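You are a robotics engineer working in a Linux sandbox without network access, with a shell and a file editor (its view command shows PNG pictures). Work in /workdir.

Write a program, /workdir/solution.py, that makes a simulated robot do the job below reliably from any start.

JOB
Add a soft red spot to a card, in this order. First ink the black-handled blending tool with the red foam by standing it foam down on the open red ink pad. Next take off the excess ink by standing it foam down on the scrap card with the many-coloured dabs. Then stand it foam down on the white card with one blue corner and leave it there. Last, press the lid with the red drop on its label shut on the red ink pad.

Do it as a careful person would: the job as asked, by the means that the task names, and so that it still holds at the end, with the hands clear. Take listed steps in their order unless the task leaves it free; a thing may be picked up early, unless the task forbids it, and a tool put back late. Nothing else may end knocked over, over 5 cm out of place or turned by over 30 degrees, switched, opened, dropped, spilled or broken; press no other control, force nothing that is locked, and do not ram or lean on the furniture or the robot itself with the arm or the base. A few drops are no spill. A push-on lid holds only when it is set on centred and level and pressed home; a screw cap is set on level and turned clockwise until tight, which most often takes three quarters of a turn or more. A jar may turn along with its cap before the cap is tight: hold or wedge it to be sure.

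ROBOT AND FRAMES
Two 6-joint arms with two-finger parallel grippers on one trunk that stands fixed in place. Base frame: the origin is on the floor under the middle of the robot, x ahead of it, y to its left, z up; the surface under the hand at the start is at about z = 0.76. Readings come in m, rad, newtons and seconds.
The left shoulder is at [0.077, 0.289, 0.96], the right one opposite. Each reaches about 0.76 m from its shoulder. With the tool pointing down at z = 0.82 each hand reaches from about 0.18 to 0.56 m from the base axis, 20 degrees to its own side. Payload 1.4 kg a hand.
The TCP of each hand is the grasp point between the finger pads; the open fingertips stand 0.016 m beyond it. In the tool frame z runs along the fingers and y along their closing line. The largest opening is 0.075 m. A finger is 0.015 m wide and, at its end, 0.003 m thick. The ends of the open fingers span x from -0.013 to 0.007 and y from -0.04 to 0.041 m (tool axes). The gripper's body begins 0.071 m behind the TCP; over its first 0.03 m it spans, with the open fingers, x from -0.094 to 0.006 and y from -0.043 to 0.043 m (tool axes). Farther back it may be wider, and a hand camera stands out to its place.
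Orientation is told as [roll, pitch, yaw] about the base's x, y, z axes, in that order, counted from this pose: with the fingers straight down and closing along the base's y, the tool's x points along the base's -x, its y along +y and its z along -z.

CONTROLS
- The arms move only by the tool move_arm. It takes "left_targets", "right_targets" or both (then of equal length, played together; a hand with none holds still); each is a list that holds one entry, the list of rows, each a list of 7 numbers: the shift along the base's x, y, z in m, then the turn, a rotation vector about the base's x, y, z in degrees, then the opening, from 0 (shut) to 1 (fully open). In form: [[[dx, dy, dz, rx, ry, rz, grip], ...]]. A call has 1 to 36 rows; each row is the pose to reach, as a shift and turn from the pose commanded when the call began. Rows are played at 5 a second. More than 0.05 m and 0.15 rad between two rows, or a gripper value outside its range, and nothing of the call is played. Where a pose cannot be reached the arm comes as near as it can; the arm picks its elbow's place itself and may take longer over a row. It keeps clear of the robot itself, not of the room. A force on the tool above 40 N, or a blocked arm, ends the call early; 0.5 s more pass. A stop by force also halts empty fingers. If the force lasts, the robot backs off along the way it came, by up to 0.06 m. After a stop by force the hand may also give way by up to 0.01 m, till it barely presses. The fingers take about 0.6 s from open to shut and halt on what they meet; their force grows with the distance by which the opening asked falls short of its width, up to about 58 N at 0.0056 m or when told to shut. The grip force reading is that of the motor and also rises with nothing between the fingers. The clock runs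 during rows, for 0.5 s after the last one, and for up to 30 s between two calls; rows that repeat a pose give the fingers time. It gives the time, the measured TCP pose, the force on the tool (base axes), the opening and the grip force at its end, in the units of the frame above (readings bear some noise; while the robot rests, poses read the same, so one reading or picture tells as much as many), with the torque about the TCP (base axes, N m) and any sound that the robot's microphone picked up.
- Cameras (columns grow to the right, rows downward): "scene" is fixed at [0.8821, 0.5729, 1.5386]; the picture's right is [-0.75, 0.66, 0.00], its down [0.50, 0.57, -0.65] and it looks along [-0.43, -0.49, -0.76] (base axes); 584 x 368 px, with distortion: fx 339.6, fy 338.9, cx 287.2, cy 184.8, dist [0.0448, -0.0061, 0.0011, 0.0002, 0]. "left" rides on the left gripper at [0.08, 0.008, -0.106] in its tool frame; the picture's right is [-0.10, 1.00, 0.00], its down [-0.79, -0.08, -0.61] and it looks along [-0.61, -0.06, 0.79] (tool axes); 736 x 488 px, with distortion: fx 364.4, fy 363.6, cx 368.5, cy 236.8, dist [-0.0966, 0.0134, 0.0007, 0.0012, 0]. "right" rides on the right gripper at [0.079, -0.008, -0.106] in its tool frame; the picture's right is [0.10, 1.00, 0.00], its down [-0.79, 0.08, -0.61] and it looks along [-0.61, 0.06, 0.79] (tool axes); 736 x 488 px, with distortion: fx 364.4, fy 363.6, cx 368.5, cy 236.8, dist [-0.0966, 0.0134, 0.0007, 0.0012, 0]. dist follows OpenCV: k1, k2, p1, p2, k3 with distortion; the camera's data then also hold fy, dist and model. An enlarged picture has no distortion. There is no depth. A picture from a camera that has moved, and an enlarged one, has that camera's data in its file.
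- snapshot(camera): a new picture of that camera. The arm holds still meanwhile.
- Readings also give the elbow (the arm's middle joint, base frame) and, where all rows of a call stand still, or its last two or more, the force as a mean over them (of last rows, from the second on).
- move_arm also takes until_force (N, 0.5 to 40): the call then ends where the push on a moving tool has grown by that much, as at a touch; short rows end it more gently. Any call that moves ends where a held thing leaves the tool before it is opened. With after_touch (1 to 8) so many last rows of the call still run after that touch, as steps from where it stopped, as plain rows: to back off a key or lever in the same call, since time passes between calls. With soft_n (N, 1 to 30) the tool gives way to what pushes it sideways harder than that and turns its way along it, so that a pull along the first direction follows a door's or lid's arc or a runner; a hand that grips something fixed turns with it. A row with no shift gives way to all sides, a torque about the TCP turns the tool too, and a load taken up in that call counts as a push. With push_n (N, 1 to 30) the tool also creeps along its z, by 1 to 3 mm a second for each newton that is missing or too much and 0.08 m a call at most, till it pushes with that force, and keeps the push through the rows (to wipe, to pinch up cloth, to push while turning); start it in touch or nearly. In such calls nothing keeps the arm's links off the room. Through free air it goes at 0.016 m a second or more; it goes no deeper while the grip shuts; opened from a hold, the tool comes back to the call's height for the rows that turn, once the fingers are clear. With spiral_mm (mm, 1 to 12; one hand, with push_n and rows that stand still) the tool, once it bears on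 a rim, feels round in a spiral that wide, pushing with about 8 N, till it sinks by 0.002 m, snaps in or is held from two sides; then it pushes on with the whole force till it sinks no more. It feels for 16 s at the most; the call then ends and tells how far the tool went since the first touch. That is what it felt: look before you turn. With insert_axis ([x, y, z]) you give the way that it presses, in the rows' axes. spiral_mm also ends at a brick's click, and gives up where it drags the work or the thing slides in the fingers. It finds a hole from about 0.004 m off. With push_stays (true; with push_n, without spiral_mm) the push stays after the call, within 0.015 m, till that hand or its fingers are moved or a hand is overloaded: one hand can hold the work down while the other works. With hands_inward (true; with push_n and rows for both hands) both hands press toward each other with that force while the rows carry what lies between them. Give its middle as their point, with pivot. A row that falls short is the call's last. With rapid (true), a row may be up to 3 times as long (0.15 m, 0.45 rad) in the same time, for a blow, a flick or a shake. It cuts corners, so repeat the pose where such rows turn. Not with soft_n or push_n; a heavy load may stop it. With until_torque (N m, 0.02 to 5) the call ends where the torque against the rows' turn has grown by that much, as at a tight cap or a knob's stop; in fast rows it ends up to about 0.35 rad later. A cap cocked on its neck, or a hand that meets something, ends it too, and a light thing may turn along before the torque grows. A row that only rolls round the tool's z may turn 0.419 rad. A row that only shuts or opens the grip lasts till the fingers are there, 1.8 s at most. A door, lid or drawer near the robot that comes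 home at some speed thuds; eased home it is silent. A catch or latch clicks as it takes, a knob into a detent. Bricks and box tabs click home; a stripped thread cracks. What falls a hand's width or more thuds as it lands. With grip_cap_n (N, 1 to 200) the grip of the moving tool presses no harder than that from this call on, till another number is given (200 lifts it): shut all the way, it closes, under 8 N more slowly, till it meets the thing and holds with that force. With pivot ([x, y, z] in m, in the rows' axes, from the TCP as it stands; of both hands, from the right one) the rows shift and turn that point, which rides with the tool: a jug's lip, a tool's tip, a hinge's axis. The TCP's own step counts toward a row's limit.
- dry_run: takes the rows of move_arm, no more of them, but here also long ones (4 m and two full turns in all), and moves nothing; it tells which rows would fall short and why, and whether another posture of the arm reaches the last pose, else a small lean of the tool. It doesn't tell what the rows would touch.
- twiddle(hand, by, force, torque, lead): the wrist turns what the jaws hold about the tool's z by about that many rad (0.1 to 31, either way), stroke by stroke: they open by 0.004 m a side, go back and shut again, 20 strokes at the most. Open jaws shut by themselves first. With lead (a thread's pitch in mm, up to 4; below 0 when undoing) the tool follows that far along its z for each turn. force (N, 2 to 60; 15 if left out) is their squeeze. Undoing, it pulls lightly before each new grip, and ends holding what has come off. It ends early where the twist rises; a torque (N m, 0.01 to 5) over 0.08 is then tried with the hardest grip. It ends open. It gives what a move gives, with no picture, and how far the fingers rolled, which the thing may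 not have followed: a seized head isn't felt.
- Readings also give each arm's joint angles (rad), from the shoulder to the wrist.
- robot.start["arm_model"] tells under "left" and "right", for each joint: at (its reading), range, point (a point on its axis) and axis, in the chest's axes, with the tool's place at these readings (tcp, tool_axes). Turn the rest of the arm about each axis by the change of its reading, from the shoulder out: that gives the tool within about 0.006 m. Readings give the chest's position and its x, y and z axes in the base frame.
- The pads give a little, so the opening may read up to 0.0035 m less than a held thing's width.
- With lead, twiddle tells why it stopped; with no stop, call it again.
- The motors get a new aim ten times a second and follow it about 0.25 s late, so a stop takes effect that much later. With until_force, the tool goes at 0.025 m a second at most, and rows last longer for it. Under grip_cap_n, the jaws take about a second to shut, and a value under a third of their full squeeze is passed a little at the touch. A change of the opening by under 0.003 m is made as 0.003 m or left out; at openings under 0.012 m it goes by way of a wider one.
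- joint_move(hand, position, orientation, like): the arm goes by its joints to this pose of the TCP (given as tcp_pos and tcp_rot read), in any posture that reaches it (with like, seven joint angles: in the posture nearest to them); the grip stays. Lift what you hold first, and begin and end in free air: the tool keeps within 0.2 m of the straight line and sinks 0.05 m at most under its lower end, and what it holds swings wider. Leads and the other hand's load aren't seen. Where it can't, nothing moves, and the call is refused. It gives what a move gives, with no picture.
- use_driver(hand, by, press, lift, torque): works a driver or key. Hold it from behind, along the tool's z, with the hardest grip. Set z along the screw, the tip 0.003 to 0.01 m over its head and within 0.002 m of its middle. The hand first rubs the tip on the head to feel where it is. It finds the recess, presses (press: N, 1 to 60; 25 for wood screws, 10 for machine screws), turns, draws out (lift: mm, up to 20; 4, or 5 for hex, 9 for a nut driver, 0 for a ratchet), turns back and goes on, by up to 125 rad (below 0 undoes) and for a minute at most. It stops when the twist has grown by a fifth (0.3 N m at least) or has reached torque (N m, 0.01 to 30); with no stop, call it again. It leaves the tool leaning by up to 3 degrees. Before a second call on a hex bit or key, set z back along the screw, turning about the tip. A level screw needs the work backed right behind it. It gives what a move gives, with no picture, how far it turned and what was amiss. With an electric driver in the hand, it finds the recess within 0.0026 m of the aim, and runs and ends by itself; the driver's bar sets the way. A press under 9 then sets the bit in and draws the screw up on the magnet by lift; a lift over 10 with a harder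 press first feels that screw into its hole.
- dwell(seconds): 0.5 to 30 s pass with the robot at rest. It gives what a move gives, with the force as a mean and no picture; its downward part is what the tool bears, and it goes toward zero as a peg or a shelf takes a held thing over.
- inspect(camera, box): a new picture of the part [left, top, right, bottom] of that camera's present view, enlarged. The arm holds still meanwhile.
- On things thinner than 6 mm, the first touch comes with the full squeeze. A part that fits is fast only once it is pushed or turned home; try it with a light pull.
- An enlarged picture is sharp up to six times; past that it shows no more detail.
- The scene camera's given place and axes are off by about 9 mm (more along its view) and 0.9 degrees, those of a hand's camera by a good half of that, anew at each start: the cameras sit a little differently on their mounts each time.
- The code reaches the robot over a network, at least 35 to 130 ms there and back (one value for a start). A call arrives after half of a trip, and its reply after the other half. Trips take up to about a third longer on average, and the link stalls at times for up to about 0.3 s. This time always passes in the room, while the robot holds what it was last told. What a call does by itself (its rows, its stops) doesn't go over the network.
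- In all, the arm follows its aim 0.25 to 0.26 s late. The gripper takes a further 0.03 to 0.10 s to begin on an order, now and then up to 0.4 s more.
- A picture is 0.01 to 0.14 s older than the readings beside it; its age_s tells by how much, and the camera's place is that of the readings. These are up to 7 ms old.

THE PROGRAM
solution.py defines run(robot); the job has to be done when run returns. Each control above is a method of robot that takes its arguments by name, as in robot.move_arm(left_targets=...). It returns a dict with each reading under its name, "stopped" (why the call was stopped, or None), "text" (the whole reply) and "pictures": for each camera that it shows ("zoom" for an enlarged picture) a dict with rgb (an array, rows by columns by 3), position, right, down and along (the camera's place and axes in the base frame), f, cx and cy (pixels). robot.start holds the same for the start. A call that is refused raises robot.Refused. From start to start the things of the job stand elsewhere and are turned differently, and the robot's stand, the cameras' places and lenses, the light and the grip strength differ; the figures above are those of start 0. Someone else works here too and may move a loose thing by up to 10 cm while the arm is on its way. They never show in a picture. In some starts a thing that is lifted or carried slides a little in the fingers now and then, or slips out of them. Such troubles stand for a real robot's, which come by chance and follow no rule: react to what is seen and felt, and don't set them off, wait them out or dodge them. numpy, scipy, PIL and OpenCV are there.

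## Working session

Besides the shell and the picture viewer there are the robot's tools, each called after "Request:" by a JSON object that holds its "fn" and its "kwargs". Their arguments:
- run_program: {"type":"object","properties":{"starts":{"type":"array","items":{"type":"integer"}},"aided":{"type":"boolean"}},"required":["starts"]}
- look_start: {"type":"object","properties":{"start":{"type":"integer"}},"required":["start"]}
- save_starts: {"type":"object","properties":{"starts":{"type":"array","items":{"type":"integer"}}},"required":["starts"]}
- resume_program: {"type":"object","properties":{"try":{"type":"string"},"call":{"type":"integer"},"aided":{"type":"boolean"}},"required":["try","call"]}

Start 0 reads:
time_s: 0.0
left_tcp_pos: [0.3155, 0.1079, 0.935]
left_tcp_rot: [-0.009, -0.002, -0.002]
left_ft_force: [-0.2, -0.2, -0.2]
left_ft_torque: [0.0, 0.02, -0.04]
left_finger_gap: 0.075
left_grip_force: 0.1
left_joint angles: [0.567, 0.325, 0.0, 1.625, 1.185, 1.564, 0.565]
left_elbow: [0.148, 0.2439, 1.21]
right_tcp_pos: [0.3668, -0.2551, 0.9676]
right_tcp_rot: [-0.007, -0.005, 0.0]
right_ft_force: [-0.3, -0.2, 0.2]
right_ft_torque: [0.03, -0.02, -0.02]
right_finger_gap: 0.075
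right_grip_force: 0.1
right_joint angles: [0.131, 0.309, 0.0, 1.515, 1.312, 1.578, 0.131]
right_elbow: [0.1592, -0.2869, 1.2109]
chest position: [-0.0001, -0.0, 0.9601]
chest axes: [[1.0, -0.0002, 0.0], [0.0002, 1.0, 0.0], [0.0, 0.0, 1.0]]
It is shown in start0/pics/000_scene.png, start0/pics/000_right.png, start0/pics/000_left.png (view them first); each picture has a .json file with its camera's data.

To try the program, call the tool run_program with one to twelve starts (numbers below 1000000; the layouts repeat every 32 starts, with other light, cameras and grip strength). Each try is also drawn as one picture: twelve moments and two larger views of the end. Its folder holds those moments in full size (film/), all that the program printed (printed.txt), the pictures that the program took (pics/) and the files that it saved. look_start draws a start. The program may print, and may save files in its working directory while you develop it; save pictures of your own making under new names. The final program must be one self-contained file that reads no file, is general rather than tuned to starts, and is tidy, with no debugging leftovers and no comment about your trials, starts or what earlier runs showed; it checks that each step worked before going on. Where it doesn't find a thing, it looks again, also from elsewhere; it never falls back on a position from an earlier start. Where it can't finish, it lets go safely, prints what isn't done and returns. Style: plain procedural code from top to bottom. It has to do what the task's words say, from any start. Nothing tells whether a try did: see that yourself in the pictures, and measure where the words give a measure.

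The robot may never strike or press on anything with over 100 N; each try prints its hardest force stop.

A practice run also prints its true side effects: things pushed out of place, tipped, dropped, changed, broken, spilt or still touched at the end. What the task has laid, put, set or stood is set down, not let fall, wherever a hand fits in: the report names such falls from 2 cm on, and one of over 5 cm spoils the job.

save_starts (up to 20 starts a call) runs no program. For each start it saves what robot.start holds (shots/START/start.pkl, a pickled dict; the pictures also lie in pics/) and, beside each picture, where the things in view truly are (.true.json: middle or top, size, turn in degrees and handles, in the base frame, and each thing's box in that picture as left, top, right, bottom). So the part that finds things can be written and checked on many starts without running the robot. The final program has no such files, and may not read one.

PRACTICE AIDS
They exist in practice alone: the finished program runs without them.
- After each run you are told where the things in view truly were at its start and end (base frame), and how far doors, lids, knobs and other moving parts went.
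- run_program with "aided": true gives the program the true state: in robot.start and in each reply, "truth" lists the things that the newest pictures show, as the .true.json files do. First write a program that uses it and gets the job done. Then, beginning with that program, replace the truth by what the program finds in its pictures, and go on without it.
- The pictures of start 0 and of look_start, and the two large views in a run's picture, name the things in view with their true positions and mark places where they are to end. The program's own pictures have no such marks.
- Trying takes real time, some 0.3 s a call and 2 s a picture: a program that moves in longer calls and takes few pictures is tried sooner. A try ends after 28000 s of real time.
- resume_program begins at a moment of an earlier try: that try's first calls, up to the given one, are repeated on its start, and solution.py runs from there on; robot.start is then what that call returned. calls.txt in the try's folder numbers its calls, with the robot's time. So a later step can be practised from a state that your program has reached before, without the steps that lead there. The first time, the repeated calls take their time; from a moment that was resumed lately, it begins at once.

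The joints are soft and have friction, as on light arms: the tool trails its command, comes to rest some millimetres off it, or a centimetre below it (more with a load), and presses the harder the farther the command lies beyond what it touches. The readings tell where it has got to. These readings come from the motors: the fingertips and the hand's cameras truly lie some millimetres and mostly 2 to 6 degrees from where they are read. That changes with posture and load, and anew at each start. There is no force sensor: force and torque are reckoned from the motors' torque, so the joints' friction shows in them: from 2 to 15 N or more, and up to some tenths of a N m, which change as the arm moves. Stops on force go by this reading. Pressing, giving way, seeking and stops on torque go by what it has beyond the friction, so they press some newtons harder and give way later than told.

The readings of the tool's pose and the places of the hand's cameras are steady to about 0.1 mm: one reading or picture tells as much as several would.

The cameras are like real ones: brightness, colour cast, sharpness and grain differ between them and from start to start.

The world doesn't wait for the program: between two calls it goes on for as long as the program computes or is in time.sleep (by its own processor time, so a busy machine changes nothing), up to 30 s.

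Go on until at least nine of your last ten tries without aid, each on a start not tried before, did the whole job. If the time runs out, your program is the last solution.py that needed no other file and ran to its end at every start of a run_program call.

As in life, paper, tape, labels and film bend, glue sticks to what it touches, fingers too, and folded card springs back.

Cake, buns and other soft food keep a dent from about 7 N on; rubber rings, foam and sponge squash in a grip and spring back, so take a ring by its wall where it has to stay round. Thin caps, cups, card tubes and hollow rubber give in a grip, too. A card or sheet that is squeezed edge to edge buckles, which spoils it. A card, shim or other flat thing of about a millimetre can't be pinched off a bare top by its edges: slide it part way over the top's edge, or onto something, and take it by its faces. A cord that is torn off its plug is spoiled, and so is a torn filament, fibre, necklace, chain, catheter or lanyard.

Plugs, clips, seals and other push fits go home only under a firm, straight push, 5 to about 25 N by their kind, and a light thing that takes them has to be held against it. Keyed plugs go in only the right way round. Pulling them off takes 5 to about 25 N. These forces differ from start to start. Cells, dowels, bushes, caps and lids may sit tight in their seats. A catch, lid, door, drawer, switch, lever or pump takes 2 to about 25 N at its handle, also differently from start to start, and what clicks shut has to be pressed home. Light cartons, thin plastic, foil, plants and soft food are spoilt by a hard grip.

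```bash
cd /workdir; ls -laR . | head -50; cat start0/pics/*.json; nproc; python3 -V
```

```text
.:
total 16
drwxr-xr-x  4 agent agent 4096 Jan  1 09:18 .
drwxr-xr-x 22 root  root  4096 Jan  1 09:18 ..
drwxr-xr-x  2 agent agent 4096 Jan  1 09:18 pics
drwxr-xr-x  3 agent agent 4096 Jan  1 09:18 start0

./pics:
total 8
drwxr-xr-x 2 agent agent 4096 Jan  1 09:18 .
drwxr-xr-x 4 agent agent 4096 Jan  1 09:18 ..

./start0:
total 12
drwxr-xr-x 3 agent agent 4096 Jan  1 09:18 .
drwxr-xr-x 4 agent agent 4096 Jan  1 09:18 ..
drwxr-xr-x 2 agent agent 4096 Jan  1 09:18 pics

./start0/pics:
total 1272
drwxr-xr-x 2 agent agent   4096 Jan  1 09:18 .
drwxr-xr-x 3 agent agent   4096 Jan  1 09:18 ..
-rw-r--r-- 1 agent agent    274 Jan  1  1970 000_left.json
-rw-r--r-- 1 agent agent 507830 Jan  1  1970 000_left.png
-rw-r--r-- 1 agent agent    276 Jan  1  1970 000_right.json
-rw-r--r-- 1 agent agent 429640 Jan  1  1970 000_right.png
-rw-r--r-- 1 agent agent    276 Jan  1  1970 000_scene.json
-rw-r--r-- 1 agent agent 341827 Jan  1  1970 000_scene.png
{"position": [0.2361, 0.1174, 1.041], "right": [0.0986, 0.9951, -0.009], "down": [0.7855, -0.0723, 0.6147], "along": [0.611, -0.0677, -0.7888], "f": 364.4, "cx": 368.5, "cy": 236.8, "fy": 363.6, "dist": [-0.0966, 0.0134, 0.0007, 0.0012, 0], "model": "radial", "age_s": 0.09}{"position": [0.2871, -0.2611, 1.073], "right": [-0.0984, 0.9951, -0.0065], "down": [0.7837, 0.0815, 0.6157], "along": [0.6133, 0.0555, -0.788], "f": 364.4, "cx": 368.5, "cy": 236.8, "fy": 363.6, "dist": [-0.0966, 0.0134, 0.0007, 0.0012, 0], "model": "radial", "age_s": 0.079}{"position": [0.8821, 0.5729, 1.5386], "right": [-0.7535, 0.6575, 0.0], "down": [0.4996, 0.5725, -0.6501], "along": [-0.4274, -0.4898, -0.7599], "f": 339.6, "cx": 287.2, "cy": 184.8, "fy": 338.9, "dist":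 [0.0448, -0.0061, 0.0011, 0.0002, 0], "model": "radial", "age_s": 0.095}2
Python 3.13.15
```

View /workdir/start0/pics/000_scene.png

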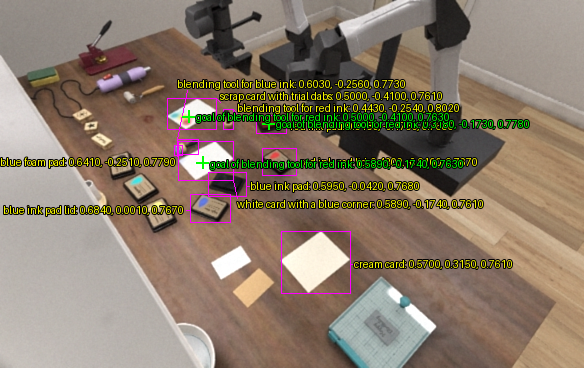

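View /workdir/start0/pics/000_right.png

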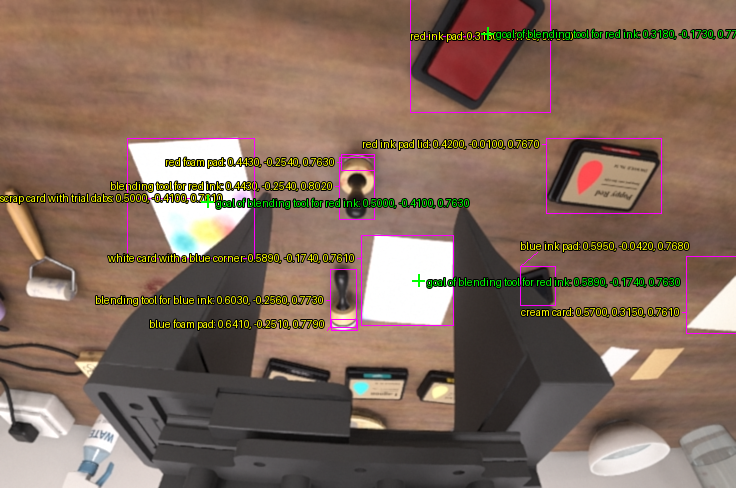

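View /workdir/start0/pics/000_left.png

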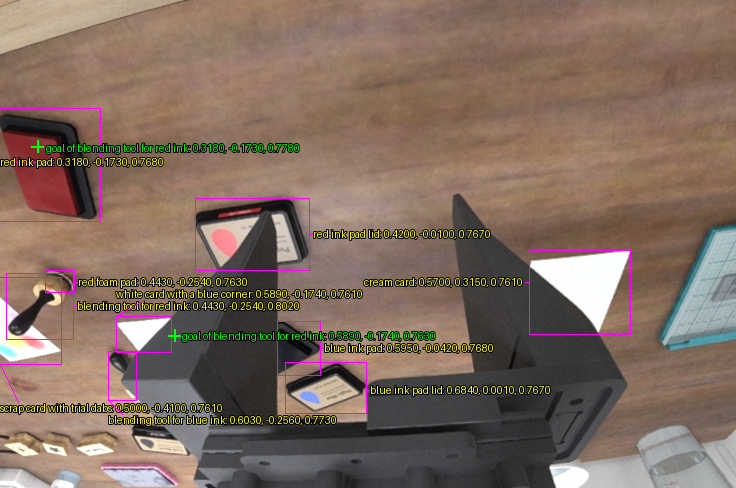

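Request:
{"fn": "save_starts", "kwargs": {"starts": [0,1,2,3,4,5,6,7,8,9,10,11,12,13,14,15,16,17,18,19]}}

```text
shots/0: start.pkl, pics/000_scene.true.json, pics/000_right.true.json, pics/000_left.true.json
shots/1: start.pkl, pics/000_scene.true.json, pics/000_right.true.json, pics/000_left.true.json
shots/2: start.pkl, pics/000_scene.true.json, pics/000_right.true.json, pics/000_left.true.json
shots/3: start.pkl, pics/000_scene.true.json, pics/000_right.true.json, pics/000_left.true.json
shots/4: start.pkl, pics/000_scene.true.json, pics/000_right.true.json, pics/000_left.true.json
shots/5: start.pkl, pics/000_scene.true.json, pics/000_right.true.json, pics/000_left.true.json
shots/6: start.pkl, pics/000_scene.true.json, pics/000_right.true.json, pics/000_left.true.json
shots/7: start.pkl, pics/000_scene.true.json, pics/000_right.true.json, pics/000_left.true.json
shots/8: start.pkl, pics/000_scene.true.json, pics/000_right.true.json, pics/000_left.true.json
shots/9: start.pkl, pics/000_scene.true.json, pics/000_right.true.json, pics/000_left.true.json
shots/10: start.pkl, pics/000_scene.true.json, pics/000_right.true.json, pics/000_left.true.json
shots/11: start.pkl, pics/000_scene.true.json, pics/000_right.true.json, pics/000_left.true.json
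shots/12: start.pkl, pics/000_scene.true.json, pics/000_right.true.json, pics/000_left.true.json
shots/13: start.pkl, pics/000_scene.true.json, pics/000_right.true.json, pics/000_left.true.json
shots/14: start.pkl, pics/000_scene.true.json, pics/000_right.true.json, pics/000_left.true.json
shots/15: start.pkl, pics/000_scene.true.json, pics/000_right.true.json, pics/000_left.true.json
shots/16: start.pkl, pics/000_scene.true.json, pics/000_right.true.json, pics/000_left.true.json
shots/17: start.pkl, pics/000_scene.true.json, pics/000_right.true.json, pics/000_left.true.json
shots/18: start.pkl, pics/000_scene.true.json, pics/000_right.true.json, pics/000_left.true.json
shots/19: start.pkl, pics/000_scene.true.json, pics/000_right.true.json, pics/000_left.true.json
```

```bash
cd /workdir; ls -R shots | head -40; cat shots/0/pics/*.true.json
```

```text
shots:
0
1
10
11
12
13
14
15
16
17
18
19
2
3
4
5
6
7
8
9

shots/0:
pics
start.pkl

shots/0/pics:
000_left.json
000_left.png
000_left.true.json
000_right.json
000_right.png
000_right.true.json
000_scene.json
000_scene.png
000_scene.true.json

shots/1:
pics
start.pkl
{"time_s": 0.0, "things": [{"name": "blending tool for red ink", "centre": [0.443, -0.254, 0.802], "size": [0.031, 0.031, 0.072], "yaw": -87.0, "tilt": 0, "foot_top_z": [0.766, 0.838], "box": [6, 273, 73, 339]}, {"name": "red ink pad", "centre": [0.318, -0.173, 0.768], "size": [0.096, 0.069, 0.016], "yaw": -20.0, "tilt": 0, "foot_top_z": [0.76, 0.775], "box": [-5, 108, 100, 221]}, {"name": "scrap card with trial dabs", "centre": [0.5, -0.41, 0.761], "corners": [[0.577, -0.454, 0.76], [0.562, -0.347, 0.76], [0.423, -0.366, 0.76], [0.438, -0.473, 0.76]], "top_z": 0.761, "own_corners": [[0.423, -0.366, 0.76], [0.438, -0.473, 0.76], [0.577, -0.454, 0.76], [0.562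, -0.347, 0.76]], "lies_open": 1.0, "box": [-24, 277, 61, 364]}, {"name": "white card with a blue corner", "centre": [0.589, -0.174, 0.761], "corners": [[0.659, -0.228, 0.76], [0.659, -0.12, 0.76], [0.519, -0.119, 0.76], [0.519, -0.227, 0.76]], "top_z": 0.761, "own_corners": [[0.519, -0.119, 0.76], [0.519, -0.227, 0.76], [0.659, -0.228, 0.76], [0.659, -0.12, 0.76]], "lies_open": 1.0, "box": [116, 316, 171, 352]}, {"name": "red foam pad", "centre": [0.443, -0.254, 0.763], "size": [0.032, 0.032, 0.006], "yaw": -87.0, "tilt": 180, "foot_top_z": [0.76, 0.766], "box": [45, 270, 74, 292]}, {"name": "red ink pad lid", "centre": [0.42, -0.01, 0.767], "size": [0.096, 0.069, 0.014], "yaw": -90.0, "tilt": 0, "foot_top_z": [0.76, 0.774], "box": [195, 198, 309, 270]}, {"name": "blending tool for blue ink", "centre": [0.603, -0.256, 0.773], "size": [0.031, 0.031, 0.072], "yaw": -84.0, "tilt": 99, "foot_top_z": [0.75, 0.795], "box": [108, 351, 136, 400]}, {"name": "blue foam pad", "centre": [0.641, -0.251, 0.779], "size": [0.032, 0.032, 0.006], "yaw": -84.0, "tilt": 81, "foot_top_z": [0.76, 0.797]}, {"name": "blue ink pad", "centre": [0.595, -0.042, 0.768], "size": [0.096, 0.069, 0.016], "yaw": -59.0, "tilt": 0, "foot_top_z": [0.76, 0.775], "box": [277, 321, 320, 375]}, {"name": "cream card", "centre": [0.57, 0.315, 0.761], "corners": [[0.642, 0.366, 0.76], [0.502, 0.371, 0.76], [0.498, 0.263, 0.76], [0.638, 0.258, 0.76]], "top_z": 0.761, "own_corners": [[0.502, 0.371, 0.76], [0.498, 0.263, 0.76], [0.638, 0.258, 0.76], [0.642, 0.366, 0.76]], "lies_open": 1.0, "box": [529, 250, 630, 334]}, {"name": "blue ink pad lid", "centre": [0.684, 0.001, 0.767], "size": [0.096, 0.069, 0.014], "yaw": -64.0, "tilt": 0, "foot_top_z": [0.76, 0.774], "box": [285, 362, 366, 413]}]}{"time_s": 0.0, "things":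 [{"name": "blending tool for red ink", "centre": [0.443, -0.254, 0.802], "size": [0.031, 0.031, 0.072], "yaw": -87.0, "tilt": 0, "foot_top_z": [0.766, 0.838], "box": [339, 157, 374, 219]}, {"name": "red ink pad", "centre": [0.318, -0.173, 0.768], "size": [0.096, 0.069, 0.016], "yaw": -20.0, "tilt": 0, "foot_top_z": [0.76, 0.775], "box": [410, -39, 550, 112]}, {"name": "scrap card with trial dabs", "centre": [0.5, -0.41, 0.761], "corners": [[0.577, -0.454, 0.76], [0.562, -0.347, 0.76], [0.423, -0.366, 0.76], [0.438, -0.473, 0.76]], "top_z": 0.761, "own_corners": [[0.423, -0.366, 0.76], [0.438, -0.473, 0.76], [0.577, -0.454, 0.76], [0.562, -0.347, 0.76]], "lies_open": 1.0, "box": [127, 138, 254, 258]}, {"name": "white card with a blue corner", "centre": [0.589, -0.174, 0.761], "corners": [[0.659, -0.228, 0.76], [0.659, -0.12, 0.76], [0.519, -0.119, 0.76], [0.519, -0.227, 0.76]], "top_z": 0.761, "own_corners": [[0.519, -0.119, 0.76], [0.519, -0.227, 0.76], [0.659, -0.228, 0.76], [0.659, -0.12, 0.76]], "lies_open": 1.0, "box": [361, 235, 453, 325]}, {"name": "red foam pad", "centre": [0.443, -0.254, 0.763], "size": [0.032, 0.032, 0.006], "yaw": -87.0, "tilt": 180, "foot_top_z": [0.76, 0.766], "box": [341, 154, 374, 170]}, {"name": "red ink pad lid", "centre": [0.42, -0.01, 0.767], "size": [0.096, 0.069, 0.014], "yaw": -90.0, "tilt": 0, "foot_top_z": [0.76, 0.774], "box": [546, 138, 661, 213]}, {"name": "blending tool for blue ink", "centre": [0.603, -0.256, 0.773], "size": [0.031, 0.031, 0.072], "yaw": -84.0, "tilt": 99, "foot_top_z": [0.75, 0.795], "box": [330, 269, 356, 327]}, {"name": "blue foam pad", "centre": [0.641, -0.251, 0.779], "size": [0.032, 0.032, 0.006], "yaw": -84.0, "tilt": 81, "foot_top_z": [0.76, 0.797], "box": [331, 319, 357, 330]}, {"name": "blue ink pad",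 "centre": [0.595, -0.042, 0.768], "size": [0.096, 0.069, 0.016], "yaw": -59.0, "tilt": 0, "foot_top_z": [0.76, 0.775], "box": [520, 266, 555, 305]}, {"name": "cream card", "centre": [0.57, 0.315, 0.761], "corners": [[0.642, 0.366, 0.76], [0.502, 0.371, 0.76], [0.498, 0.263, 0.76], [0.638, 0.258, 0.76]], "top_z": 0.761, "own_corners": [[0.502, 0.371, 0.76], [0.498, 0.263, 0.76], [0.638, 0.258, 0.76], [0.642, 0.366, 0.76]], "lies_open": 1.0, "box": [686, 256, 765, 333]}, {"name": "blue ink pad lid", "centre": [0.684, 0.001, 0.767], "size": [0.096, 0.069, 0.014], "yaw": -64.0, "tilt": 0, "foot_top_z": [0.76, 0.774]}]}{"time_s": 0.0, "things": [{"name": "blending tool for red ink", "centre": [0.443, -0.254, 0.802], "size": [0.031, 0.031, 0.072], "yaw": -87.0, "tilt": 0, "foot_top_z": [0.766, 0.838], "box": [223, 109, 233, 129]}, {"name": "red ink pad", "centre": [0.318, -0.173, 0.768], "size": [0.096, 0.069, 0.016], "yaw": -20.0, "tilt": 0, "foot_top_z": [0.76, 0.775], "box": [256, 115, 286, 133]}, {"name": "scrap card with trial dabs", "centre": [0.5, -0.41, 0.761], "corners": [[0.577, -0.454, 0.76], [0.562, -0.347, 0.76], [0.423, -0.366, 0.76], [0.438, -0.473, 0.76]], "top_z": 0.761, "own_corners": [[0.423, -0.366, 0.76], [0.438, -0.473, 0.76], [0.577, -0.454, 0.76], [0.562, -0.347, 0.76]], "lies_open": 1.0, "box": [167, 98, 216, 129]}, {"name": "white card with a blue corner", "centre": [0.589, -0.174, 0.761], "corners": [[0.659, -0.228, 0.76], [0.659, -0.12, 0.76], [0.519, -0.119, 0.76], [0.519, -0.227, 0.76]], "top_z": 0.761, "own_corners": [[0.519, -0.119, 0.76], [0.519, -0.227, 0.76], [0.659, -0.228, 0.76], [0.659, -0.12, 0.76]], "lies_open": 1.0, "box": [178, 141, 233, 180]}, {"name": "red foam pad", "centre": [0.443, -0.254, 0.763], "size": [0.032, 0.032, 0.006], "yaw":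 -87.0, "tilt": 180, "foot_top_z": [0.76, 0.766]}, {"name": "red ink pad lid", "centre": [0.42, -0.01, 0.767], "size": [0.096, 0.069, 0.014], "yaw": -90.0, "tilt": 0, "foot_top_z": [0.76, 0.774], "box": [262, 148, 296, 175]}, {"name": "blending tool for blue ink", "centre": [0.603, -0.256, 0.773], "size": [0.031, 0.031, 0.072], "yaw": -84.0, "tilt": 99, "foot_top_z": [0.75, 0.795], "box": [177, 139, 198, 154]}, {"name": "blue foam pad", "centre": [0.641, -0.251, 0.779], "size": [0.032, 0.032, 0.006], "yaw": -84.0, "tilt": 81, "foot_top_z": [0.76, 0.797], "box": [174, 145, 182, 155]}, {"name": "blue ink pad", "centre": [0.595, -0.042, 0.768], "size": [0.096, 0.069, 0.016], "yaw": -59.0, "tilt": 0, "foot_top_z": [0.76, 0.775], "box": [208, 172, 246, 196]}, {"name": "cream card", "centre": [0.57, 0.315, 0.761], "corners": [[0.642, 0.366, 0.76], [0.502, 0.371, 0.76], [0.498, 0.263, 0.76], [0.638, 0.258, 0.76]], "top_z": 0.761, "own_corners": [[0.502, 0.371, 0.76], [0.498, 0.263, 0.76], [0.638, 0.258, 0.76], [0.642, 0.366, 0.76]], "lies_open": 1.0, "box": [281, 231, 350, 293]}, {"name": "blue ink pad lid", "centre": [0.684, 0.001, 0.767], "size": [0.096, 0.069, 0.014], "yaw": -64.0, "tilt": 0, "foot_top_z": [0.76, 0.774], "box": [190, 194, 230, 222]}]}
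```

Request:
{"fn": "save_starts", "kwargs": {"starts": [20,21,22,23,24,25,26,27,28,29,30,31,32,33,34,35,36,37,38,39]}}

```text
shots/20: start.pkl, pics/000_scene.true.json, pics/000_right.true.json, pics/000_left.true.json
shots/21: start.pkl, pics/000_scene.true.json, pics/000_right.true.json, pics/000_left.true.json
shots/22: start.pkl, pics/000_scene.true.json, pics/000_right.true.json, pics/000_left.true.json
shots/23: start.pkl, pics/000_scene.true.json, pics/000_right.true.json, pics/000_left.true.json
shots/24: start.pkl, pics/000_scene.true.json, pics/000_right.true.json, pics/000_left.true.json
shots/25: start.pkl, pics/000_scene.true.json, pics/000_right.true.json, pics/000_left.true.json
shots/26: start.pkl, pics/000_scene.true.json, pics/000_right.true.json, pics/000_left.true.json
shots/27: start.pkl, pics/000_scene.true.json, pics/000_right.true.json, pics/000_left.true.json
shots/28: start.pkl, pics/000_scene.true.json, pics/000_right.true.json, pics/000_left.true.json
shots/29: start.pkl, pics/000_scene.true.json, pics/000_right.true.json, pics/000_left.true.json
shots/30: start.pkl, pics/000_scene.true.json, pics/000_right.true.json, pics/000_left.true.json
shots/31: start.pkl, pics/000_scene.true.json, pics/000_right.true.json, pics/000_left.true.json
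shots/32: start.pkl, pics/000_scene.true.json, pics/000_right.true.json, pics/000_left.true.json
shots/33: start.pkl, pics/000_scene.true.json, pics/000_right.true.json, pics/000_left.true.json
shots/34: start.pkl, pics/000_scene.true.json, pics/000_right.true.json, pics/000_left.true.json
shots/35: start.pkl, pics/000_scene.true.json, pics/000_right.true.json, pics/000_left.true.json
shots/36: start.pkl, pics/000_scene.true.json, pics/000_right.true.json, pics/000_left.true.json
shots/37: start.pkl, pics/000_scene.true.json, pics/000_right.true.json, pics/000_left.true.json
shots/38: start.pkl, pics/000_scene.true.json, pics/000_right.true.json, pics/000_left.true.json
shots/39: start.pkl, pics/000_scene.true.json, pics/000_right.true.json, pics/000_left.true.json
```

```bash
cd /workdir; cat > summ.py <<'E'
import json,glob,pickle,numpy as np
for s in range(40):
    d=pickle.load(open(f'shots/{s}/start.pkl','rb'))
    th={}
    for c in ['scene','left','right']:
        for t in json.load(open(f'shots/{s}/pics/000_{c}.true.json'))['things']: th[t['name']]=t
    print('---',s,'L',np.round(d['left_tcp_pos'],2),'R',np.round(d['right_tcp_pos'],2), 'cam',np.round(d['pictures']['scene']['position'],2))
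    for n in ['blending tool for red ink','red ink pad','red ink pad lid','scrap card with trial dabs','white card with a blue corner','blending tool for blue ink','blue ink pad','blue ink pad lid','cream card']:
        t=th.get(n)
        if t is None: print('  ',n,None); continue
        print('   %-30s'%n,t['centre'],t.get('size'),t.get('yaw'),t.get('tilt'))
    print('   others',[n for n in th if n not in ['blending tool for red ink','red ink pad','red ink pad lid','scrap card with trial dabs','white card with a blue corner','blending tool for blue ink','blue ink pad','blue ink pad lid','cream card','red foam pad','blue foam pad']])
print(d.keys())
print({k:v for k,v in d.items() if k!='pictures'})
E
python3 summ.py | head -150
```

```text
--- 0 L [0.32 0.11 0.94] R [ 0.37 -0.26  0.97] cam [0.88 0.57 1.54]
   blending tool for red ink      [0.443, -0.254, 0.802] [0.031, 0.031, 0.072] -87.0 0
   red ink pad                    [0.318, -0.173, 0.768] [0.096, 0.069, 0.016] -20.0 0
   red ink pad lid                [0.42, -0.01, 0.767] [0.096, 0.069, 0.014] -90.0 0
   scrap card with trial dabs     [0.5, -0.41, 0.761] None None None
   white card with a blue corner  [0.589, -0.174, 0.761] None None None
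   blending tool for blue ink     [0.603, -0.256, 0.773] [0.031, 0.031, 0.072] -84.0 99
   blue ink pad                   [0.595, -0.042, 0.768] [0.096, 0.069, 0.016] -59.0 0
   blue ink pad lid               [0.684, 0.001, 0.767] [0.096, 0.069, 0.014] -64.0 0
   cream card                     [0.57, 0.315, 0.761] None None None
   others []
--- 1 L [0.27 0.05 0.98] R [ 0.29 -0.56  0.94] cam [ 0.67 -0.77  1.54]
   blending tool for red ink      [0.362, -0.324, 0.802] [0.031, 0.031, 0.072] 88.0 0
   red ink pad                    [0.33, -0.138, 0.768] [0.096, 0.069, 0.016] 171.0 0
   red ink pad lid                [0.37, -0.01, 0.767] [0.096, 0.069, 0.014] -90.0 0
   scrap card with trial dabs     [0.45, -0.41, 0.761] None None None
   white card with a blue corner  [0.539, -0.174, 0.761] None None None
   blending tool for blue ink     [0.553, -0.256, 0.773] [0.031, 0.031, 0.072] -84.0 99
   blue ink pad                   [0.545, -0.042, 0.768] [0.096, 0.069, 0.016] -59.0 0
   blue ink pad lid               [0.634, 0.001, 0.767] [0.096, 0.069, 0.014] -64.0 0
   cream card                     [0.52, 0.315, 0.761] None None None
   others ['ink roller', 'rubber roller', 'craft heat tool', 'embosser lever']
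--- 2 L [0.26 0.07 1.01] R [ 0.33 -0.21  0.93] cam [ 0.68 -0.7   1.51]
   blending tool for red ink      [0.353, -0.305, 0.802] [0.031, 0.031, 0.072] -23.0 0
   red ink pad                    [0.419, -0.183, 0.768] [0.096, 0.069, 0.016] 76.0 0
   red ink pad lid                [0.42, -0.06, 0.767] [0.096, 0.069, 0.014] -90.0 0
   scrap card with trial dabs     [0.5, -0.46, 0.761] None None None
   white card with a blue corner  [0.589, -0.224, 0.761] None None None
   blending tool for blue ink     [0.603, -0.306, 0.773] [0.031, 0.031, 0.072] -84.0 99
   blue ink pad                   [0.595, -0.092, 0.768] [0.096, 0.069, 0.016] -59.0 0
   blue ink pad lid               [0.684, -0.049, 0.767] [0.096, 0.069, 0.014] -64.0 0
   cream card                     [0.57, 0.265, 0.761] None None None
   others []
--- 3 L [0.27 0.03 0.93] R [ 0.37 -0.22  0.93] cam [0.89 0.48 1.56]
   blending tool for red ink      [0.4, -0.319, 0.802] [0.031, 0.031, 0.072] 118.0 0
   red ink pad                    [0.446, -0.186, 0.768] [0.096, 0.069, 0.016] 162.0 0
   red ink pad lid                [0.42, -0.06, 0.767] [0.096, 0.069, 0.014] -90.0 0
   scrap card with trial dabs     [0.5, -0.46, 0.761] None None None
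   white card with a blue corner  [0.589, -0.224, 0.761] None None None
   blending tool for blue ink     [0.603, -0.306, 0.773] [0.031, 0.031, 0.072] -84.0 99
   blue ink pad                   [0.595, -0.092, 0.768] [0.096, 0.069, 0.016] -59.0 0
   blue ink pad lid               [0.684, -0.049, 0.767] [0.096, 0.069, 0.014] -64.0 0
   cream card                     [0.57, 0.265, 0.761] None None None
   others []
--- 4 L [0.33 0.06 0.93] R [ 0.35 -0.28  0.98] cam [0.87 0.45 1.6 ]
   blending tool for red ink      [0.492, -0.389, 0.802] [0.031, 0.031, 0.072] 33.0 0
   red ink pad                    [0.317, -0.213, 0.768] [0.096, 0.069, 0.016] 64.0 0
   red ink pad lid                [0.42, -0.06, 0.767] [0.096, 0.069, 0.014] -90.0 0
   scrap card with trial dabs     [0.5, -0.46, 0.761] None None None
   white card with a blue corner  [0.589, -0.224, 0.761] None None None
   blending tool for blue ink     [0.603, -0.306, 0.773] [0.031, 0.031, 0.072] -84.0 99
   blue ink pad                   [0.595, -0.092, 0.768] [0.096, 0.069, 0.016] -59.0 0
   blue ink pad lid               [0.684, -0.049, 0.767] [0.096, 0.069, 0.014] -64.0 0
   cream card                     [0.57, 0.265, 0.761] None None None
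   others ['white gift tag blank']
--- 5 L [0.27 0.02 0.94] R [ 0.27 -0.58  0.94] cam [ 0.4  -0.64  1.72]
   blending tool for red ink      [0.439, -0.404, 0.803] [0.031, 0.031, 0.072] 97.0 1
   red ink pad                    [0.414, -0.183, 0.768] [0.096, 0.069, 0.016] -59.0 0
   red ink pad lid                [0.42, -0.06, 0.767] [0.096, 0.069, 0.014] -90.0 0
   scrap card with trial dabs     [0.5, -0.46, 0.761] None None None
   white card with a blue corner  [0.589, -0.224, 0.761] None None None
   blending tool for blue ink None
   blue ink pad                   [0.595, -0.092, 0.768] [0.096, 0.069, 0.016] -59.0 0
   blue ink pad lid               [0.684, -0.049, 0.767] [0.096, 0.069, 0.014] -64.0 0
   cream card                     [0.57, 0.265, 0.761] None None None
   others ['ink roller', 'rubber roller']
--- 6 L [0.27 0.03 0.99] R [ 0.21 -0.51  0.98] cam [0.46 0.81 1.37]
   blending tool for red ink      [0.438, -0.363, 0.802] [0.031, 0.031, 0.072] 10.0 0
   red ink pad                    [0.386, -0.246, 0.768] [0.096, 0.069, 0.016] -98.0 0
   red ink pad lid                [0.42, -0.06, 0.767] [0.096, 0.069, 0.014] -90.0 0
   scrap card with trial dabs     [0.5, -0.46, 0.761] None None None
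   white card with a blue corner  [0.589, -0.223, 0.761] None None None
   blending tool for blue ink None
   blue ink pad                   [0.595, -0.092, 0.768] [0.096, 0.069, 0.016] -59.0 0
   blue ink pad lid None
   cream card                     [0.57, 0.265, 0.761] None None None
   others ['ink roller']
--- 7 L [0.27 0.01 0.94] R [ 0.23 -0.61  0.94] cam [ 0.7  -0.87  1.43]
   blending tool for red ink      [0.502, -0.434, 0.802] [0.031, 0.031, 0.072] 150.0 0
   red ink pad                    [0.322, -0.272, 0.768] [0.096, 0.069, 0.016] 34.0 0
   red ink pad lid                [0.37, -0.11, 0.767] [0.096, 0.069, 0.014] -90.0 0
   scrap card with trial dabs     [0.45, -0.51, 0.761] None None None
   white card with a blue corner  [0.539, -0.274, 0.761] None None None
   blending tool for blue ink None
   blue ink pad                   [0.545, -0.142, 0.768] [0.096, 0.069, 0.016] -59.0 0
   blue ink pad lid               [0.634, -0.099, 0.767] [0.096, 0.069, 0.014] -64.0 0
   cream card                     [0.52, 0.215, 0.761] None None None
   others ['ink roller', 'rubber roller', 'craft heat tool', 'white gift tag blank']
--- 8 L [0.27 0.05 0.98] R [ 0.31 -0.24  1.02] cam [0.36 1.01 1.67]
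   blending tool for red ink      [0.425, -0.315, 0.802] [0.031, 0.031, 0.072] -83.0 0
   red ink pad                    [0.378, -0.217, 0.768] [0.096, 0.069, 0.016] 61.0 0
   red ink pad lid                [0.42, -0.06, 0.767] [0.096, 0.069, 0.014] -90.0 0
   scrap card with trial dabs     [0.5, -0.46, 0.761] None None None
   white card with a blue corner  [0.589, -0.224, 0.761] None None None
   blending tool for blue ink     [0.603, -0.306, 0.773] [0.031, 0.031, 0.072] -84.0 99
   blue ink pad                   [0.595, -0.092, 0.768] [0.096, 0.069, 0.016] -59.0 0
   blue ink pad lid None
   cream card                     [0.57, 0.265, 0.761] None None None
   others []
--- 9 L [0.32 0.1  0.93] R [ 0.4  -0.25  0.93] cam [ 0.46 -0.76  1.42]
   blending tool for red ink      [0.46, -0.312, 0.802] [0.031, 0.031, 0.072] 5.0 0
   red ink pad                    [0.323, -0.13, 0.768] [0.096, 0.069, 0.016] 108.0 0
   red ink pad lid                [0.37, -0.01, 0.767] [0.096, 0.069, 0.014] -90.0 0
   scrap card with trial dabs     [0.45, -0.41, 0.761] None None None
   white card with a blue corner  [0.539, -0.174, 0.761] None None None
   blending tool for blue ink     [0.553, -0.256, 0.773] [0.031, 0.031, 0.072] -84.0 99
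   blue ink pad                   [0.545, -0.042, 0.768] [0.096, 0.069, 0.016] -59.0 0
   blue ink pad lid               [0.634, 0.001, 0.767] [0.096, 0.069, 0.014] -64.0 0
   cream card                     [0.52, 0.315, 0.761] None None None
   others ['teal ink pad lid', 'black ink pad lid', 'teal ink pad', 'black ink pad', 'white gift tag blank']
--- 10 L [0.32 0.07 0.94] R [ 0.35 -0.3   0.97] cam [0.79 0.47 1.64]
   blending tool for red ink      [0.425, -0.339, 0.802] [0.031, 0.031, 0.072] 178.0 0
   red ink pad                    [0.329, -0.237, 0.768] [0.096, 0.069, 0.016] 50.0 0
   red ink pad lid                [0.42, -0.06, 0.767] [0.096, 0.069, 0.014] -90.0 0
   scrap card with trial dabs     [0.5, -0.46, 0.761] None None None
   white card with a blue corner  [0.589, -0.224, 0.761] None None None
   blending tool for blue ink     [0.603, -0.306, 0.773] [0.031, 0.031, 0.072] -84.0 99
   blue ink pad                   [0.595, -0.092, 0.768] [0.096, 0.069, 0.016] -59.0 0
   blue ink pad lid               [0.684, -0.049, 0.767] [0.096, 0.069, 0.014] -64.0 0
   cream card                     [0.57, 0.265, 0.761] None None None
   others []
--- 11 L [0.27 0.03 0.94] R [ 0.22 -0.51  1.01] cam [ 0.67 -0.59  1.67]
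   blending tool for red ink      [0.487, -0.298, 0.802] [0.031, 0.031, 0.072] -155.0 0
   red ink pad                    [0.347, -0.249, 0.768] [0.096, 0.069, 0.016] 149.0 0
   red ink pad lid                [0.42, -0.06, 0.767] [0.096, 0.069, 0.014] -90.0 0
   scrap card with trial dabs     [0.5, -0.46, 0.761] None None None
   white card with a blue corner  [0.589, -0.224, 0.761] None None None
   blending tool for blue ink None
   blue ink pad                   [0.595, -0.092, 0.768] [0.096, 0.069, 0.016] -59.0 0
   blue ink pad lid None
   cream card                     [0.57, 0.265, 0.761] None None None
   others ['ink roller']
--- 12 L [0.27 0.02 0.94] R [ 0.31 -0.24  0.99] cam [ 0.49 -0.64  1.59]
   blending tool for red ink      [0.277, -0.368, 0.802] [0.031, 0.031, 0.072] 37.0 0
   red ink pad                    [0.289, -0.203, 0.768] [0.096, 0.069, 0.016] 1.0 0
   red ink pad lid                [0.37, -0.06, 0.767] [0.096, 0.069, 0.014] -90.0 0
   scrap card with trial dabs     [0.45, -0.46, 0.761] None None None
   white card with a blue corner  [0.539, -0.224, 0.761] None None None
   blending tool for blue ink     [0.553, -0.306, 0.773] [0.031, 0.031, 0.072] -84.0 99
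   blue ink pad                   [0.545, -0.092, 0.768] [0.096, 0.069, 0.016] -59.0 0
   blue ink pad lid               [0.634, -0.049, 0.767] [0.096, 0.069, 0.014] -64.0 0
   cream card                     [0.52, 0.265, 0.761] None None None
   others []
--- 13 L [0.27 0.03 0.94] R [ 0.27 -0.58  0.94] cam [ 0.82 -0.82  1.43]
   blending tool for red ink      [0.494, -0.306, 0.802] [0.031, 0.031, 0.072] 47.0 0
   red ink pad                    [0.329, -0.224, 0.768] [0.096, 0.069, 0.016] 143.0 0
   red ink pad lid                [0.42, -0.06, 0.767] [0.096, 0.069, 0.014] -90.0 0
   scrap card with trial dabs     [0.5, -0.46, 0.761] None None None
   white card with a blue corner  [0.589, -0.224, 0.761] None None None
   blending tool for blue ink NoneTraceback (most recent call last):
  File "/workdir/summ.py", line 11, in <module>
    print('   %-30s'%n,t['centre'],t.get('size'),t.get('yaw'),t.get('tilt'))
    ~~~~~^^^^^^^^^^^^^^^^^^^^^^^^^^^^^^^^^^^^^^^^^^^^^^^^^^^^^^^^^^^^^^^^^^^
BrokenPipeError: [Errno 32] Broken pipe
```

```bash
cd /workdir; cat > summ.py <<'E'
import json,glob,pickle,numpy as np
for s in range(40):
    d=pickle.load(open(f'shots/{s}/start.pkl','rb'))
    th={}
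    for c in ['scene','left','right']:
        for t in json.load(open(f'shots/{s}/pics/000_{c}.true.json'))['things']: th[t['name']]=t
    o=f"{s:2d} R{np.round(d['right_tcp_pos'],2)} L{np.round(d['left_tcp_pos'],2)}"
    for n,k in [('blending tool for red ink','T'),('red ink pad','P'),('red ink pad lid','L'),('scrap card with trial dabs','S'),('white card with a blue corner','W')]:
        t=th.get(n)
        if t is None: o+=f' {k} None'; continue
        o+=f" {k}({t['centre'][0]:.3f},{t['centre'][1]:.3f}"+(f",{t['yaw']:.0f}" if k in 'PL' else '')+(f",t{t['tilt']}" if k in 'T' else '')+')'
    print(o)
print({k:v for k,v in d.items() if k!='pictures'})
print({k:{a:b for a,b in v.items() if a!='rgb'} for k,v in d['pictures'].items()})
E
python3 summ.py
python3 - <<'E'
from PIL import Image
for k in range(2):
    W=Image.new('RGB',(584*3,368*4))
    for i in range(12):
        W.paste(Image.open(f'/workdir/shots/{k*12+i}/pics/000_scene.png'),((i%3)*584,(i//3)*368))
    W.save(f'/tmp/sc{k}.png')
E
```

```text
 0 R[ 0.37 -0.26  0.97] L[0.32 0.11 0.94] T(0.443,-0.254,t0) P(0.318,-0.173,-20) L(0.420,-0.010,-90) S(0.500,-0.410) W(0.589,-0.174)
 1 R[ 0.29 -0.56  0.94] L[0.27 0.05 0.98] T(0.362,-0.324,t0) P(0.330,-0.138,171) L(0.370,-0.010,-90) S(0.450,-0.410) W(0.539,-0.174)
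 2 R[ 0.33 -0.21  0.93] L[0.26 0.07 1.01] T(0.353,-0.305,t0) P(0.419,-0.183,76) L(0.420,-0.060,-90) S(0.500,-0.460) W(0.589,-0.224)
 3 R[ 0.37 -0.22  0.93] L[0.27 0.03 0.93] T(0.400,-0.319,t0) P(0.446,-0.186,162) L(0.420,-0.060,-90) S(0.500,-0.460) W(0.589,-0.224)
 4 R[ 0.35 -0.28  0.98] L[0.33 0.06 0.93] T(0.492,-0.389,t0) P(0.317,-0.213,64) L(0.420,-0.060,-90) S(0.500,-0.460) W(0.589,-0.224)
 5 R[ 0.27 -0.58  0.94] L[0.27 0.02 0.94] T(0.439,-0.404,t1) P(0.414,-0.183,-59) L(0.420,-0.060,-90) S(0.500,-0.460) W(0.589,-0.224)
 6 R[ 0.21 -0.51  0.98] L[0.27 0.03 0.99] T(0.438,-0.363,t0) P(0.386,-0.246,-98) L(0.420,-0.060,-90) S(0.500,-0.460) W(0.589,-0.223)
 7 R[ 0.23 -0.61  0.94] L[0.27 0.01 0.94] T(0.502,-0.434,t0) P(0.322,-0.272,34) L(0.370,-0.110,-90) S(0.450,-0.510) W(0.539,-0.274)
 8 R[ 0.31 -0.24  1.02] L[0.27 0.05 0.98] T(0.425,-0.315,t0) P(0.378,-0.217,61) L(0.420,-0.060,-90) S(0.500,-0.460) W(0.589,-0.224)
 9 R[ 0.4  -0.25  0.93] L[0.32 0.1  0.93] T(0.460,-0.312,t0) P(0.323,-0.130,108) L(0.370,-0.010,-90) S(0.450,-0.410) W(0.539,-0.174)
10 R[ 0.35 -0.3   0.97] L[0.32 0.07 0.94] T(0.425,-0.339,t0) P(0.329,-0.237,50) L(0.420,-0.060,-90) S(0.500,-0.460) W(0.589,-0.224)
11 R[ 0.22 -0.51  1.01] L[0.27 0.03 0.94] T(0.487,-0.298,t0) P(0.347,-0.249,149) L(0.420,-0.060,-90) S(0.500,-0.460) W(0.589,-0.224)
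12 R[ 0.31 -0.24  0.99] L[0.27 0.02 0.94] T(0.277,-0.368,t0) P(0.289,-0.203,1) L(0.370,-0.060,-90) S(0.450,-0.460) W(0.539,-0.224)
13 R[ 0.27 -0.58  0.94] L[0.27 0.03 0.94] T(0.494,-0.306,t0) P(0.329,-0.224,143) L(0.420,-0.060,-90) S(0.500,-0.460) W(0.589,-0.224)
14 R[ 0.24 -0.49  1.02] L[0.26 0.1  1.  ] T(0.389,-0.358,t0) P(0.332,-0.123,16) L(0.420,-0.010,-90) S(0.500,-0.410) W(0.589,-0.174)
15 R[ 0.29 -0.26  1.03] L[0.27 0.03 0.97] T(0.276,-0.316,t0) P(0.271,-0.216,-1) L(0.370,-0.060,-90) S(0.450,-0.460) W(0.539,-0.224)
16 R[ 0.3  -0.33  0.93] L[0.27 0.   0.94] T(0.283,-0.412,t0) P(0.324,-0.223,20) L(0.370,-0.110,-90) S(0.450,-0.510) W(0.539,-0.273)
17 R[ 0.29 -0.26  1.03] L[0.27 0.05 0.96] T(0.380,-0.331,t0) P(0.360,-0.234,-131) L(0.420,-0.060,-90) S(0.500,-0.460) W(0.589,-0.224)
18 R[ 0.31 -0.25  1.02] L[0.32 0.08 0.94] T(0.342,-0.307,t0) P(0.359,-0.173,1) L(0.420,-0.060,-90) S(0.500,-0.460) W(0.589,-0.224)
19 R[ 0.21 -0.5   1.02] L[0.33 0.06 0.94] T(0.377,-0.309,t0) P(0.347,-0.206,-30) L(0.370,-0.060,-90) S(0.450,-0.460) W(0.539,-0.224)
20 R[ 0.29 -0.56  0.94] L[0.37 0.13 0.93] T(0.389,-0.261,t0) P(0.415,-0.161,-178) L(0.370,-0.010,-90) S(0.450,-0.410) W(0.539,-0.174)
21 R[ 0.3  -0.56  0.94] L[0.37 0.13 0.93] T(0.482,-0.257,t0) P(0.464,-0.180,-174) L(0.420,-0.010,-90) S(0.500,-0.410) W(0.589,-0.174)
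22 R[ 0.22 -0.51  1.01] L[0.27 0.03 0.98] T(0.560,-0.363,t0) P(0.405,-0.208,-169) L(0.420,-0.060,-90) S(0.500,-0.460) W(0.589,-0.224)
23 R[ 0.37 -0.27  0.93] L[0.27 0.02 0.93] T(0.388,-0.321,t0) P(0.317,-0.224,50) L(0.420,-0.060,-90) S(0.500,-0.460) W(0.589,-0.224)
24 R[ 0.33 -0.28  1.  ] L[0.27 0.04 0.93] T(0.398,-0.351,t0) P(0.327,-0.232,-66) L(0.420,-0.110,-90) S(0.500,-0.510) W(0.589,-0.274)
25 R[ 0.19 -0.52  0.99] L[0.27 0.01 0.94] T(0.474,-0.353,t0) P(0.262,-0.268,78) L(0.370,-0.110,-90) S(0.450,-0.510) W(0.539,-0.273)
26 R[ 0.3  -0.25  1.01] L[0.33 0.06 0.94] T(0.348,-0.387,t0) P(0.397,-0.186,71) L(0.420,-0.060,-90) S(0.500,-0.460) W(0.589,-0.224)
27 R[ 0.3  -0.26  0.97] L[0.27 0.   0.94] T(0.315,-0.359,t0) P(0.336,-0.224,-94) L(0.370,-0.110,-90) S(0.450,-0.510) W(0.539,-0.273)
28 R[ 0.22 -0.51  0.97] L[0.27 0.04 0.93] T(0.530,-0.367,t0) P(0.352,-0.201,18) L(0.420,-0.060,-90) S(0.500,-0.460) W(0.589,-0.223)
29 R[ 0.25 -0.6   0.94] L[0.27 0.03 0.94] T(0.507,-0.404,t0) P(0.398,-0.227,32) L(0.420,-0.110,-90) S(0.500,-0.510) W(0.589,-0.274)
30 R[ 0.21 -0.52  0.97] L[0.27 0.02 0.94] T(0.452,-0.396,t0) P(0.365,-0.255,178) L(0.420,-0.060,-90) S(0.500,-0.460) W(0.589,-0.224)
31 R[ 0.35 -0.31  0.97] L[0.27 0.05 0.99] T(0.389,-0.406,t0) P(0.375,-0.217,-92) L(0.420,-0.060,-90) S(0.500,-0.460) W(0.589,-0.224)
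32 R[ 0.24 -0.49  0.98] L[0.37 0.13 0.93] T(0.443,-0.254,t0) P(0.318,-0.173,-20) L(0.420,-0.010,-90) S(0.500,-0.410) W(0.589,-0.174)
33 R[ 0.37 -0.22  0.93] L[0.26 0.07 0.97] T(0.362,-0.324,t0) P(0.330,-0.138,171) L(0.370,-0.010,-90) S(0.450,-0.410) W(0.539,-0.174)
34 R[ 0.36 -0.25  0.93] L[0.26 0.08 1.  ] T(0.353,-0.305,t0) P(0.419,-0.183,76) L(0.420,-0.060,-90) S(0.500,-0.460) W(0.589,-0.224)
35 R[ 0.27 -0.57  0.94] L[0.32 0.08 0.93] T(0.400,-0.319,t0) P(0.446,-0.186,162) L(0.420,-0.060,-90) S(0.500,-0.460) W(0.589,-0.224)
36 R[ 0.21 -0.51  0.99] L[0.27 0.06 1.  ] T(0.492,-0.389,t0) P(0.317,-0.213,64) L(0.420,-0.060,-90) S(0.500,-0.460) W(0.589,-0.223)
37 R[ 0.22 -0.51  0.96] L[0.27 0.06 0.99] T(0.439,-0.404,t1) P(0.414,-0.183,-59) L(0.420,-0.060,-90) S(0.500,-0.460) W(0.589,-0.224)
38 R[ 0.26 -0.59  0.94] L[0.27 0.01 0.94] T(0.438,-0.363,t0) P(0.386,-0.246,-99) L(0.420,-0.060,-90) S(0.500,-0.460) W(0.589,-0.224)
39 R[ 0.23 -0.61  0.96] L[0.27 0.03 0.99] T(0.502,-0.434,t0) P(0.322,-0.272,34) L(0.370,-0.110,-90) S(0.450,-0.510) W(0.539,-0.274)
{'stopped': None, 'text': 'time_s: 0.0\nleft_tcp_pos: [0.2699, 0.0338, 0.9914]\nleft_tcp_rot: [-0.01, 0.0, -0.005]\nleft_ft_force: [-0.3, 0.6, 0.2]\nleft_ft_torque: [-0.01, -0.02, 0.02]\nleft_finger_gap: 0.075\nleft_grip_force: 0.1\nleft_joint angles: [0.805, 0.368, 0.0, 1.342, 1.424, 1.562, 0.799]\nleft_elbow: [0.1402, 0.217, 1.2059]\nright_tcp_pos: [0.2266, -0.6109, 0.9571]\nright_tcp_rot: [-0.012, 0.002, -0.004]\nright_ft_force: [-0.7, 0.9, 0.4]\nright_ft_torque: [0.0, 0.03, 0.01]\nright_finger_gap: 0.075\nright_grip_force: 0.1\nright_joint angles: [-0.972, 0.394, 0.0, 1.442, 1.297, 1.58, -0.969]\nright_elbow: [0.128, -0.4, 1.2042]\nchest position: [-0.0001, 0.0, 0.96]\nchest axes: [[1.0, -0.0002, 0.0], [0.0002, 1.0, 0.0], [0.0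, 0.0, 1.0]]', 'time_s': 0.0, 'left_tcp_pos': [0.2699, 0.0338, 0.9914], 'left_tcp_rot': [-0.01, 0.0, -0.005], 'left_ft_force': [-0.3, 0.6, 0.2], 'left_ft_torque': [-0.01, -0.02, 0.02], 'left_finger_gap': 0.075, 'left_grip_force': 0.1, 'left_joint angles': [0.805, 0.368, 0.0, 1.342, 1.424, 1.562, 0.799], 'left_elbow': [0.1402, 0.217, 1.2059], 'right_tcp_pos': [0.2266, -0.6109, 0.9571], 'right_tcp_rot': [-0.012, 0.002, -0.004], 'right_ft_force': [-0.7, 0.9, 0.4], 'right_ft_torque': [0.0, 0.03, 0.01], 'right_finger_gap': 0.075, 'right_grip_force': 0.1, 'right_joint angles': [-0.972, 0.394, 0.0, 1.442, 1.297, 1.58, -0.969], 'right_elbow': [0.128, -0.4, 1.2042], 'chest position': [-0.0001, 0.0, 0.96], 'chest axes': [[1.0, -0.0002, 0.0], [0.0002, 1.0, 0.0], [0.0, 0.0, 1.0]], 'arm_model': {'left': {'at': [0.80547, 0.36896, 0.0, 1.34146, 1.42367, 1.56242, 0.80006], 'range': [[-2.58309, 3.01942], [-1.53589, 2.05949], [0.0, 0.0], [0.03491, 3.05433], [-1.53589, 1.53589], [0.03491, 3.10669], [-2.05949, 2.05949]], 'point': [[0.06, 0.3, -0.0409], [0.0738, 0.2856, 0.0], [0.0738, 0.2856, 0.0], [0.1398, 0.2169, 0.2462], [0.3137, 0.0359, 0.2715], [0.3414, 0.007, 0.1978], [0.314, 0.0351, 0.1622]], 'axis': [[0.0, 0.0, -1.0], [0.7211, 0.6928, 0.0], [0.0, 0.0, 0.0], [0.7211, 0.6928, 0.0], [0.7211, 0.6928, 0.0], [0.6928, -0.7211, 0.0074], [0.0009, 0.0112, 0.9999]], 'slides': [False, False, False, False, False, False, False], 'tcp': [0.2699, 0.0339, 0.0313], 'tool_axes': [[-1.0, 0.0054, 0.0009], [0.0054, 0.9999, -0.0112], [-0.0009, -0.0112, -0.9999]]}, 'right': {'at': [-0.97128, 0.39427, 0.0, 1.44234, 1.29608, 1.579, -0.96866], 'range': [[-2.58309, 3.01942], [-1.53589, 2.05949], [0.0, 0.0], [0.03491, 3.05433], [-1.53589, 1.53589], [0.03491, 3.10669], [-2.05949, 2.05949]], 'point': [[0.06, -0.3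, -0.0409], [0.0713, -0.3165, 0.0], [0.0713, -0.3165, 0.0], [0.1285, -0.4002, 0.2437], [0.2708, -0.6084, 0.2373], [0.2934, -0.6416, 0.1636], [0.2711, -0.6094, 0.128]], 'axis': [[0.0, 0.0, 1.0], [0.8256, 0.5642, 0.0], [0.0, 0.0, 0.0], [0.8256, 0.5642, 0.0], [0.8256, 0.5642, 0.0], [-0.5642, 0.8256, -0.009], [-0.0017, -0.012, -0.9999]], 'slides': [False, False, False, False, False, False, False], 'tcp': [0.2269, -0.6109, -0.0029], 'tool_axes': [[-1.0, 0.0027, 0.0017], [0.0027, 0.9999, -0.0121], [-0.0017, -0.012, -0.9999]]}}}
{'scene': {'position': array([0.8454, 0.4308, 1.606 ]), 'right': array([-0.7195,  0.6945,  0.    ]), 'down': array([ 0.5577,  0.5777, -0.5961]), 'along': array([-0.414 , -0.4289, -0.8029]), 'f': 356.6, 'cx': 287.2, 'cy': 184.8, 'fy': 355.9, 'dist': array([ 0.0448, -0.0061,  0.0011,  0.0002,  0.    ]), 'model': 'radial', 'age_s': 0.016}, 'right': {'position': array([ 0.148 , -0.6184,  1.0631]), 'right': array([-0.0945,  0.9954, -0.0111]), 'down': array([0.7894, 0.0816, 0.6084]), 'along': array([ 0.6066,  0.0488, -0.7936]), 'f': 364.4, 'cx': 368.5, 'cy': 236.8, 'fy': 363.6, 'dist': array([-0.0966,  0.0134,  0.0007,  0.0012,  0.    ]), 'model': 'radial', 'age_s': 0.048}, 'left': {'position': array([0.1909, 0.0423, 1.0975]), 'right': array([ 0.1029,  0.9946, -0.0108]), 'down': array([ 0.7879, -0.0749,  0.6111]), 'along': array([ 0.6071, -0.0714, -0.7914]), 'f': 364.4, 'cx': 368.5, 'cy': 236.8, 'fy': 363.6, 'dist': array([-0.0966,  0.0134,  0.0007,  0.0012,  0.    ]), 'model': 'radial', 'age_s': 0.021}}
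```

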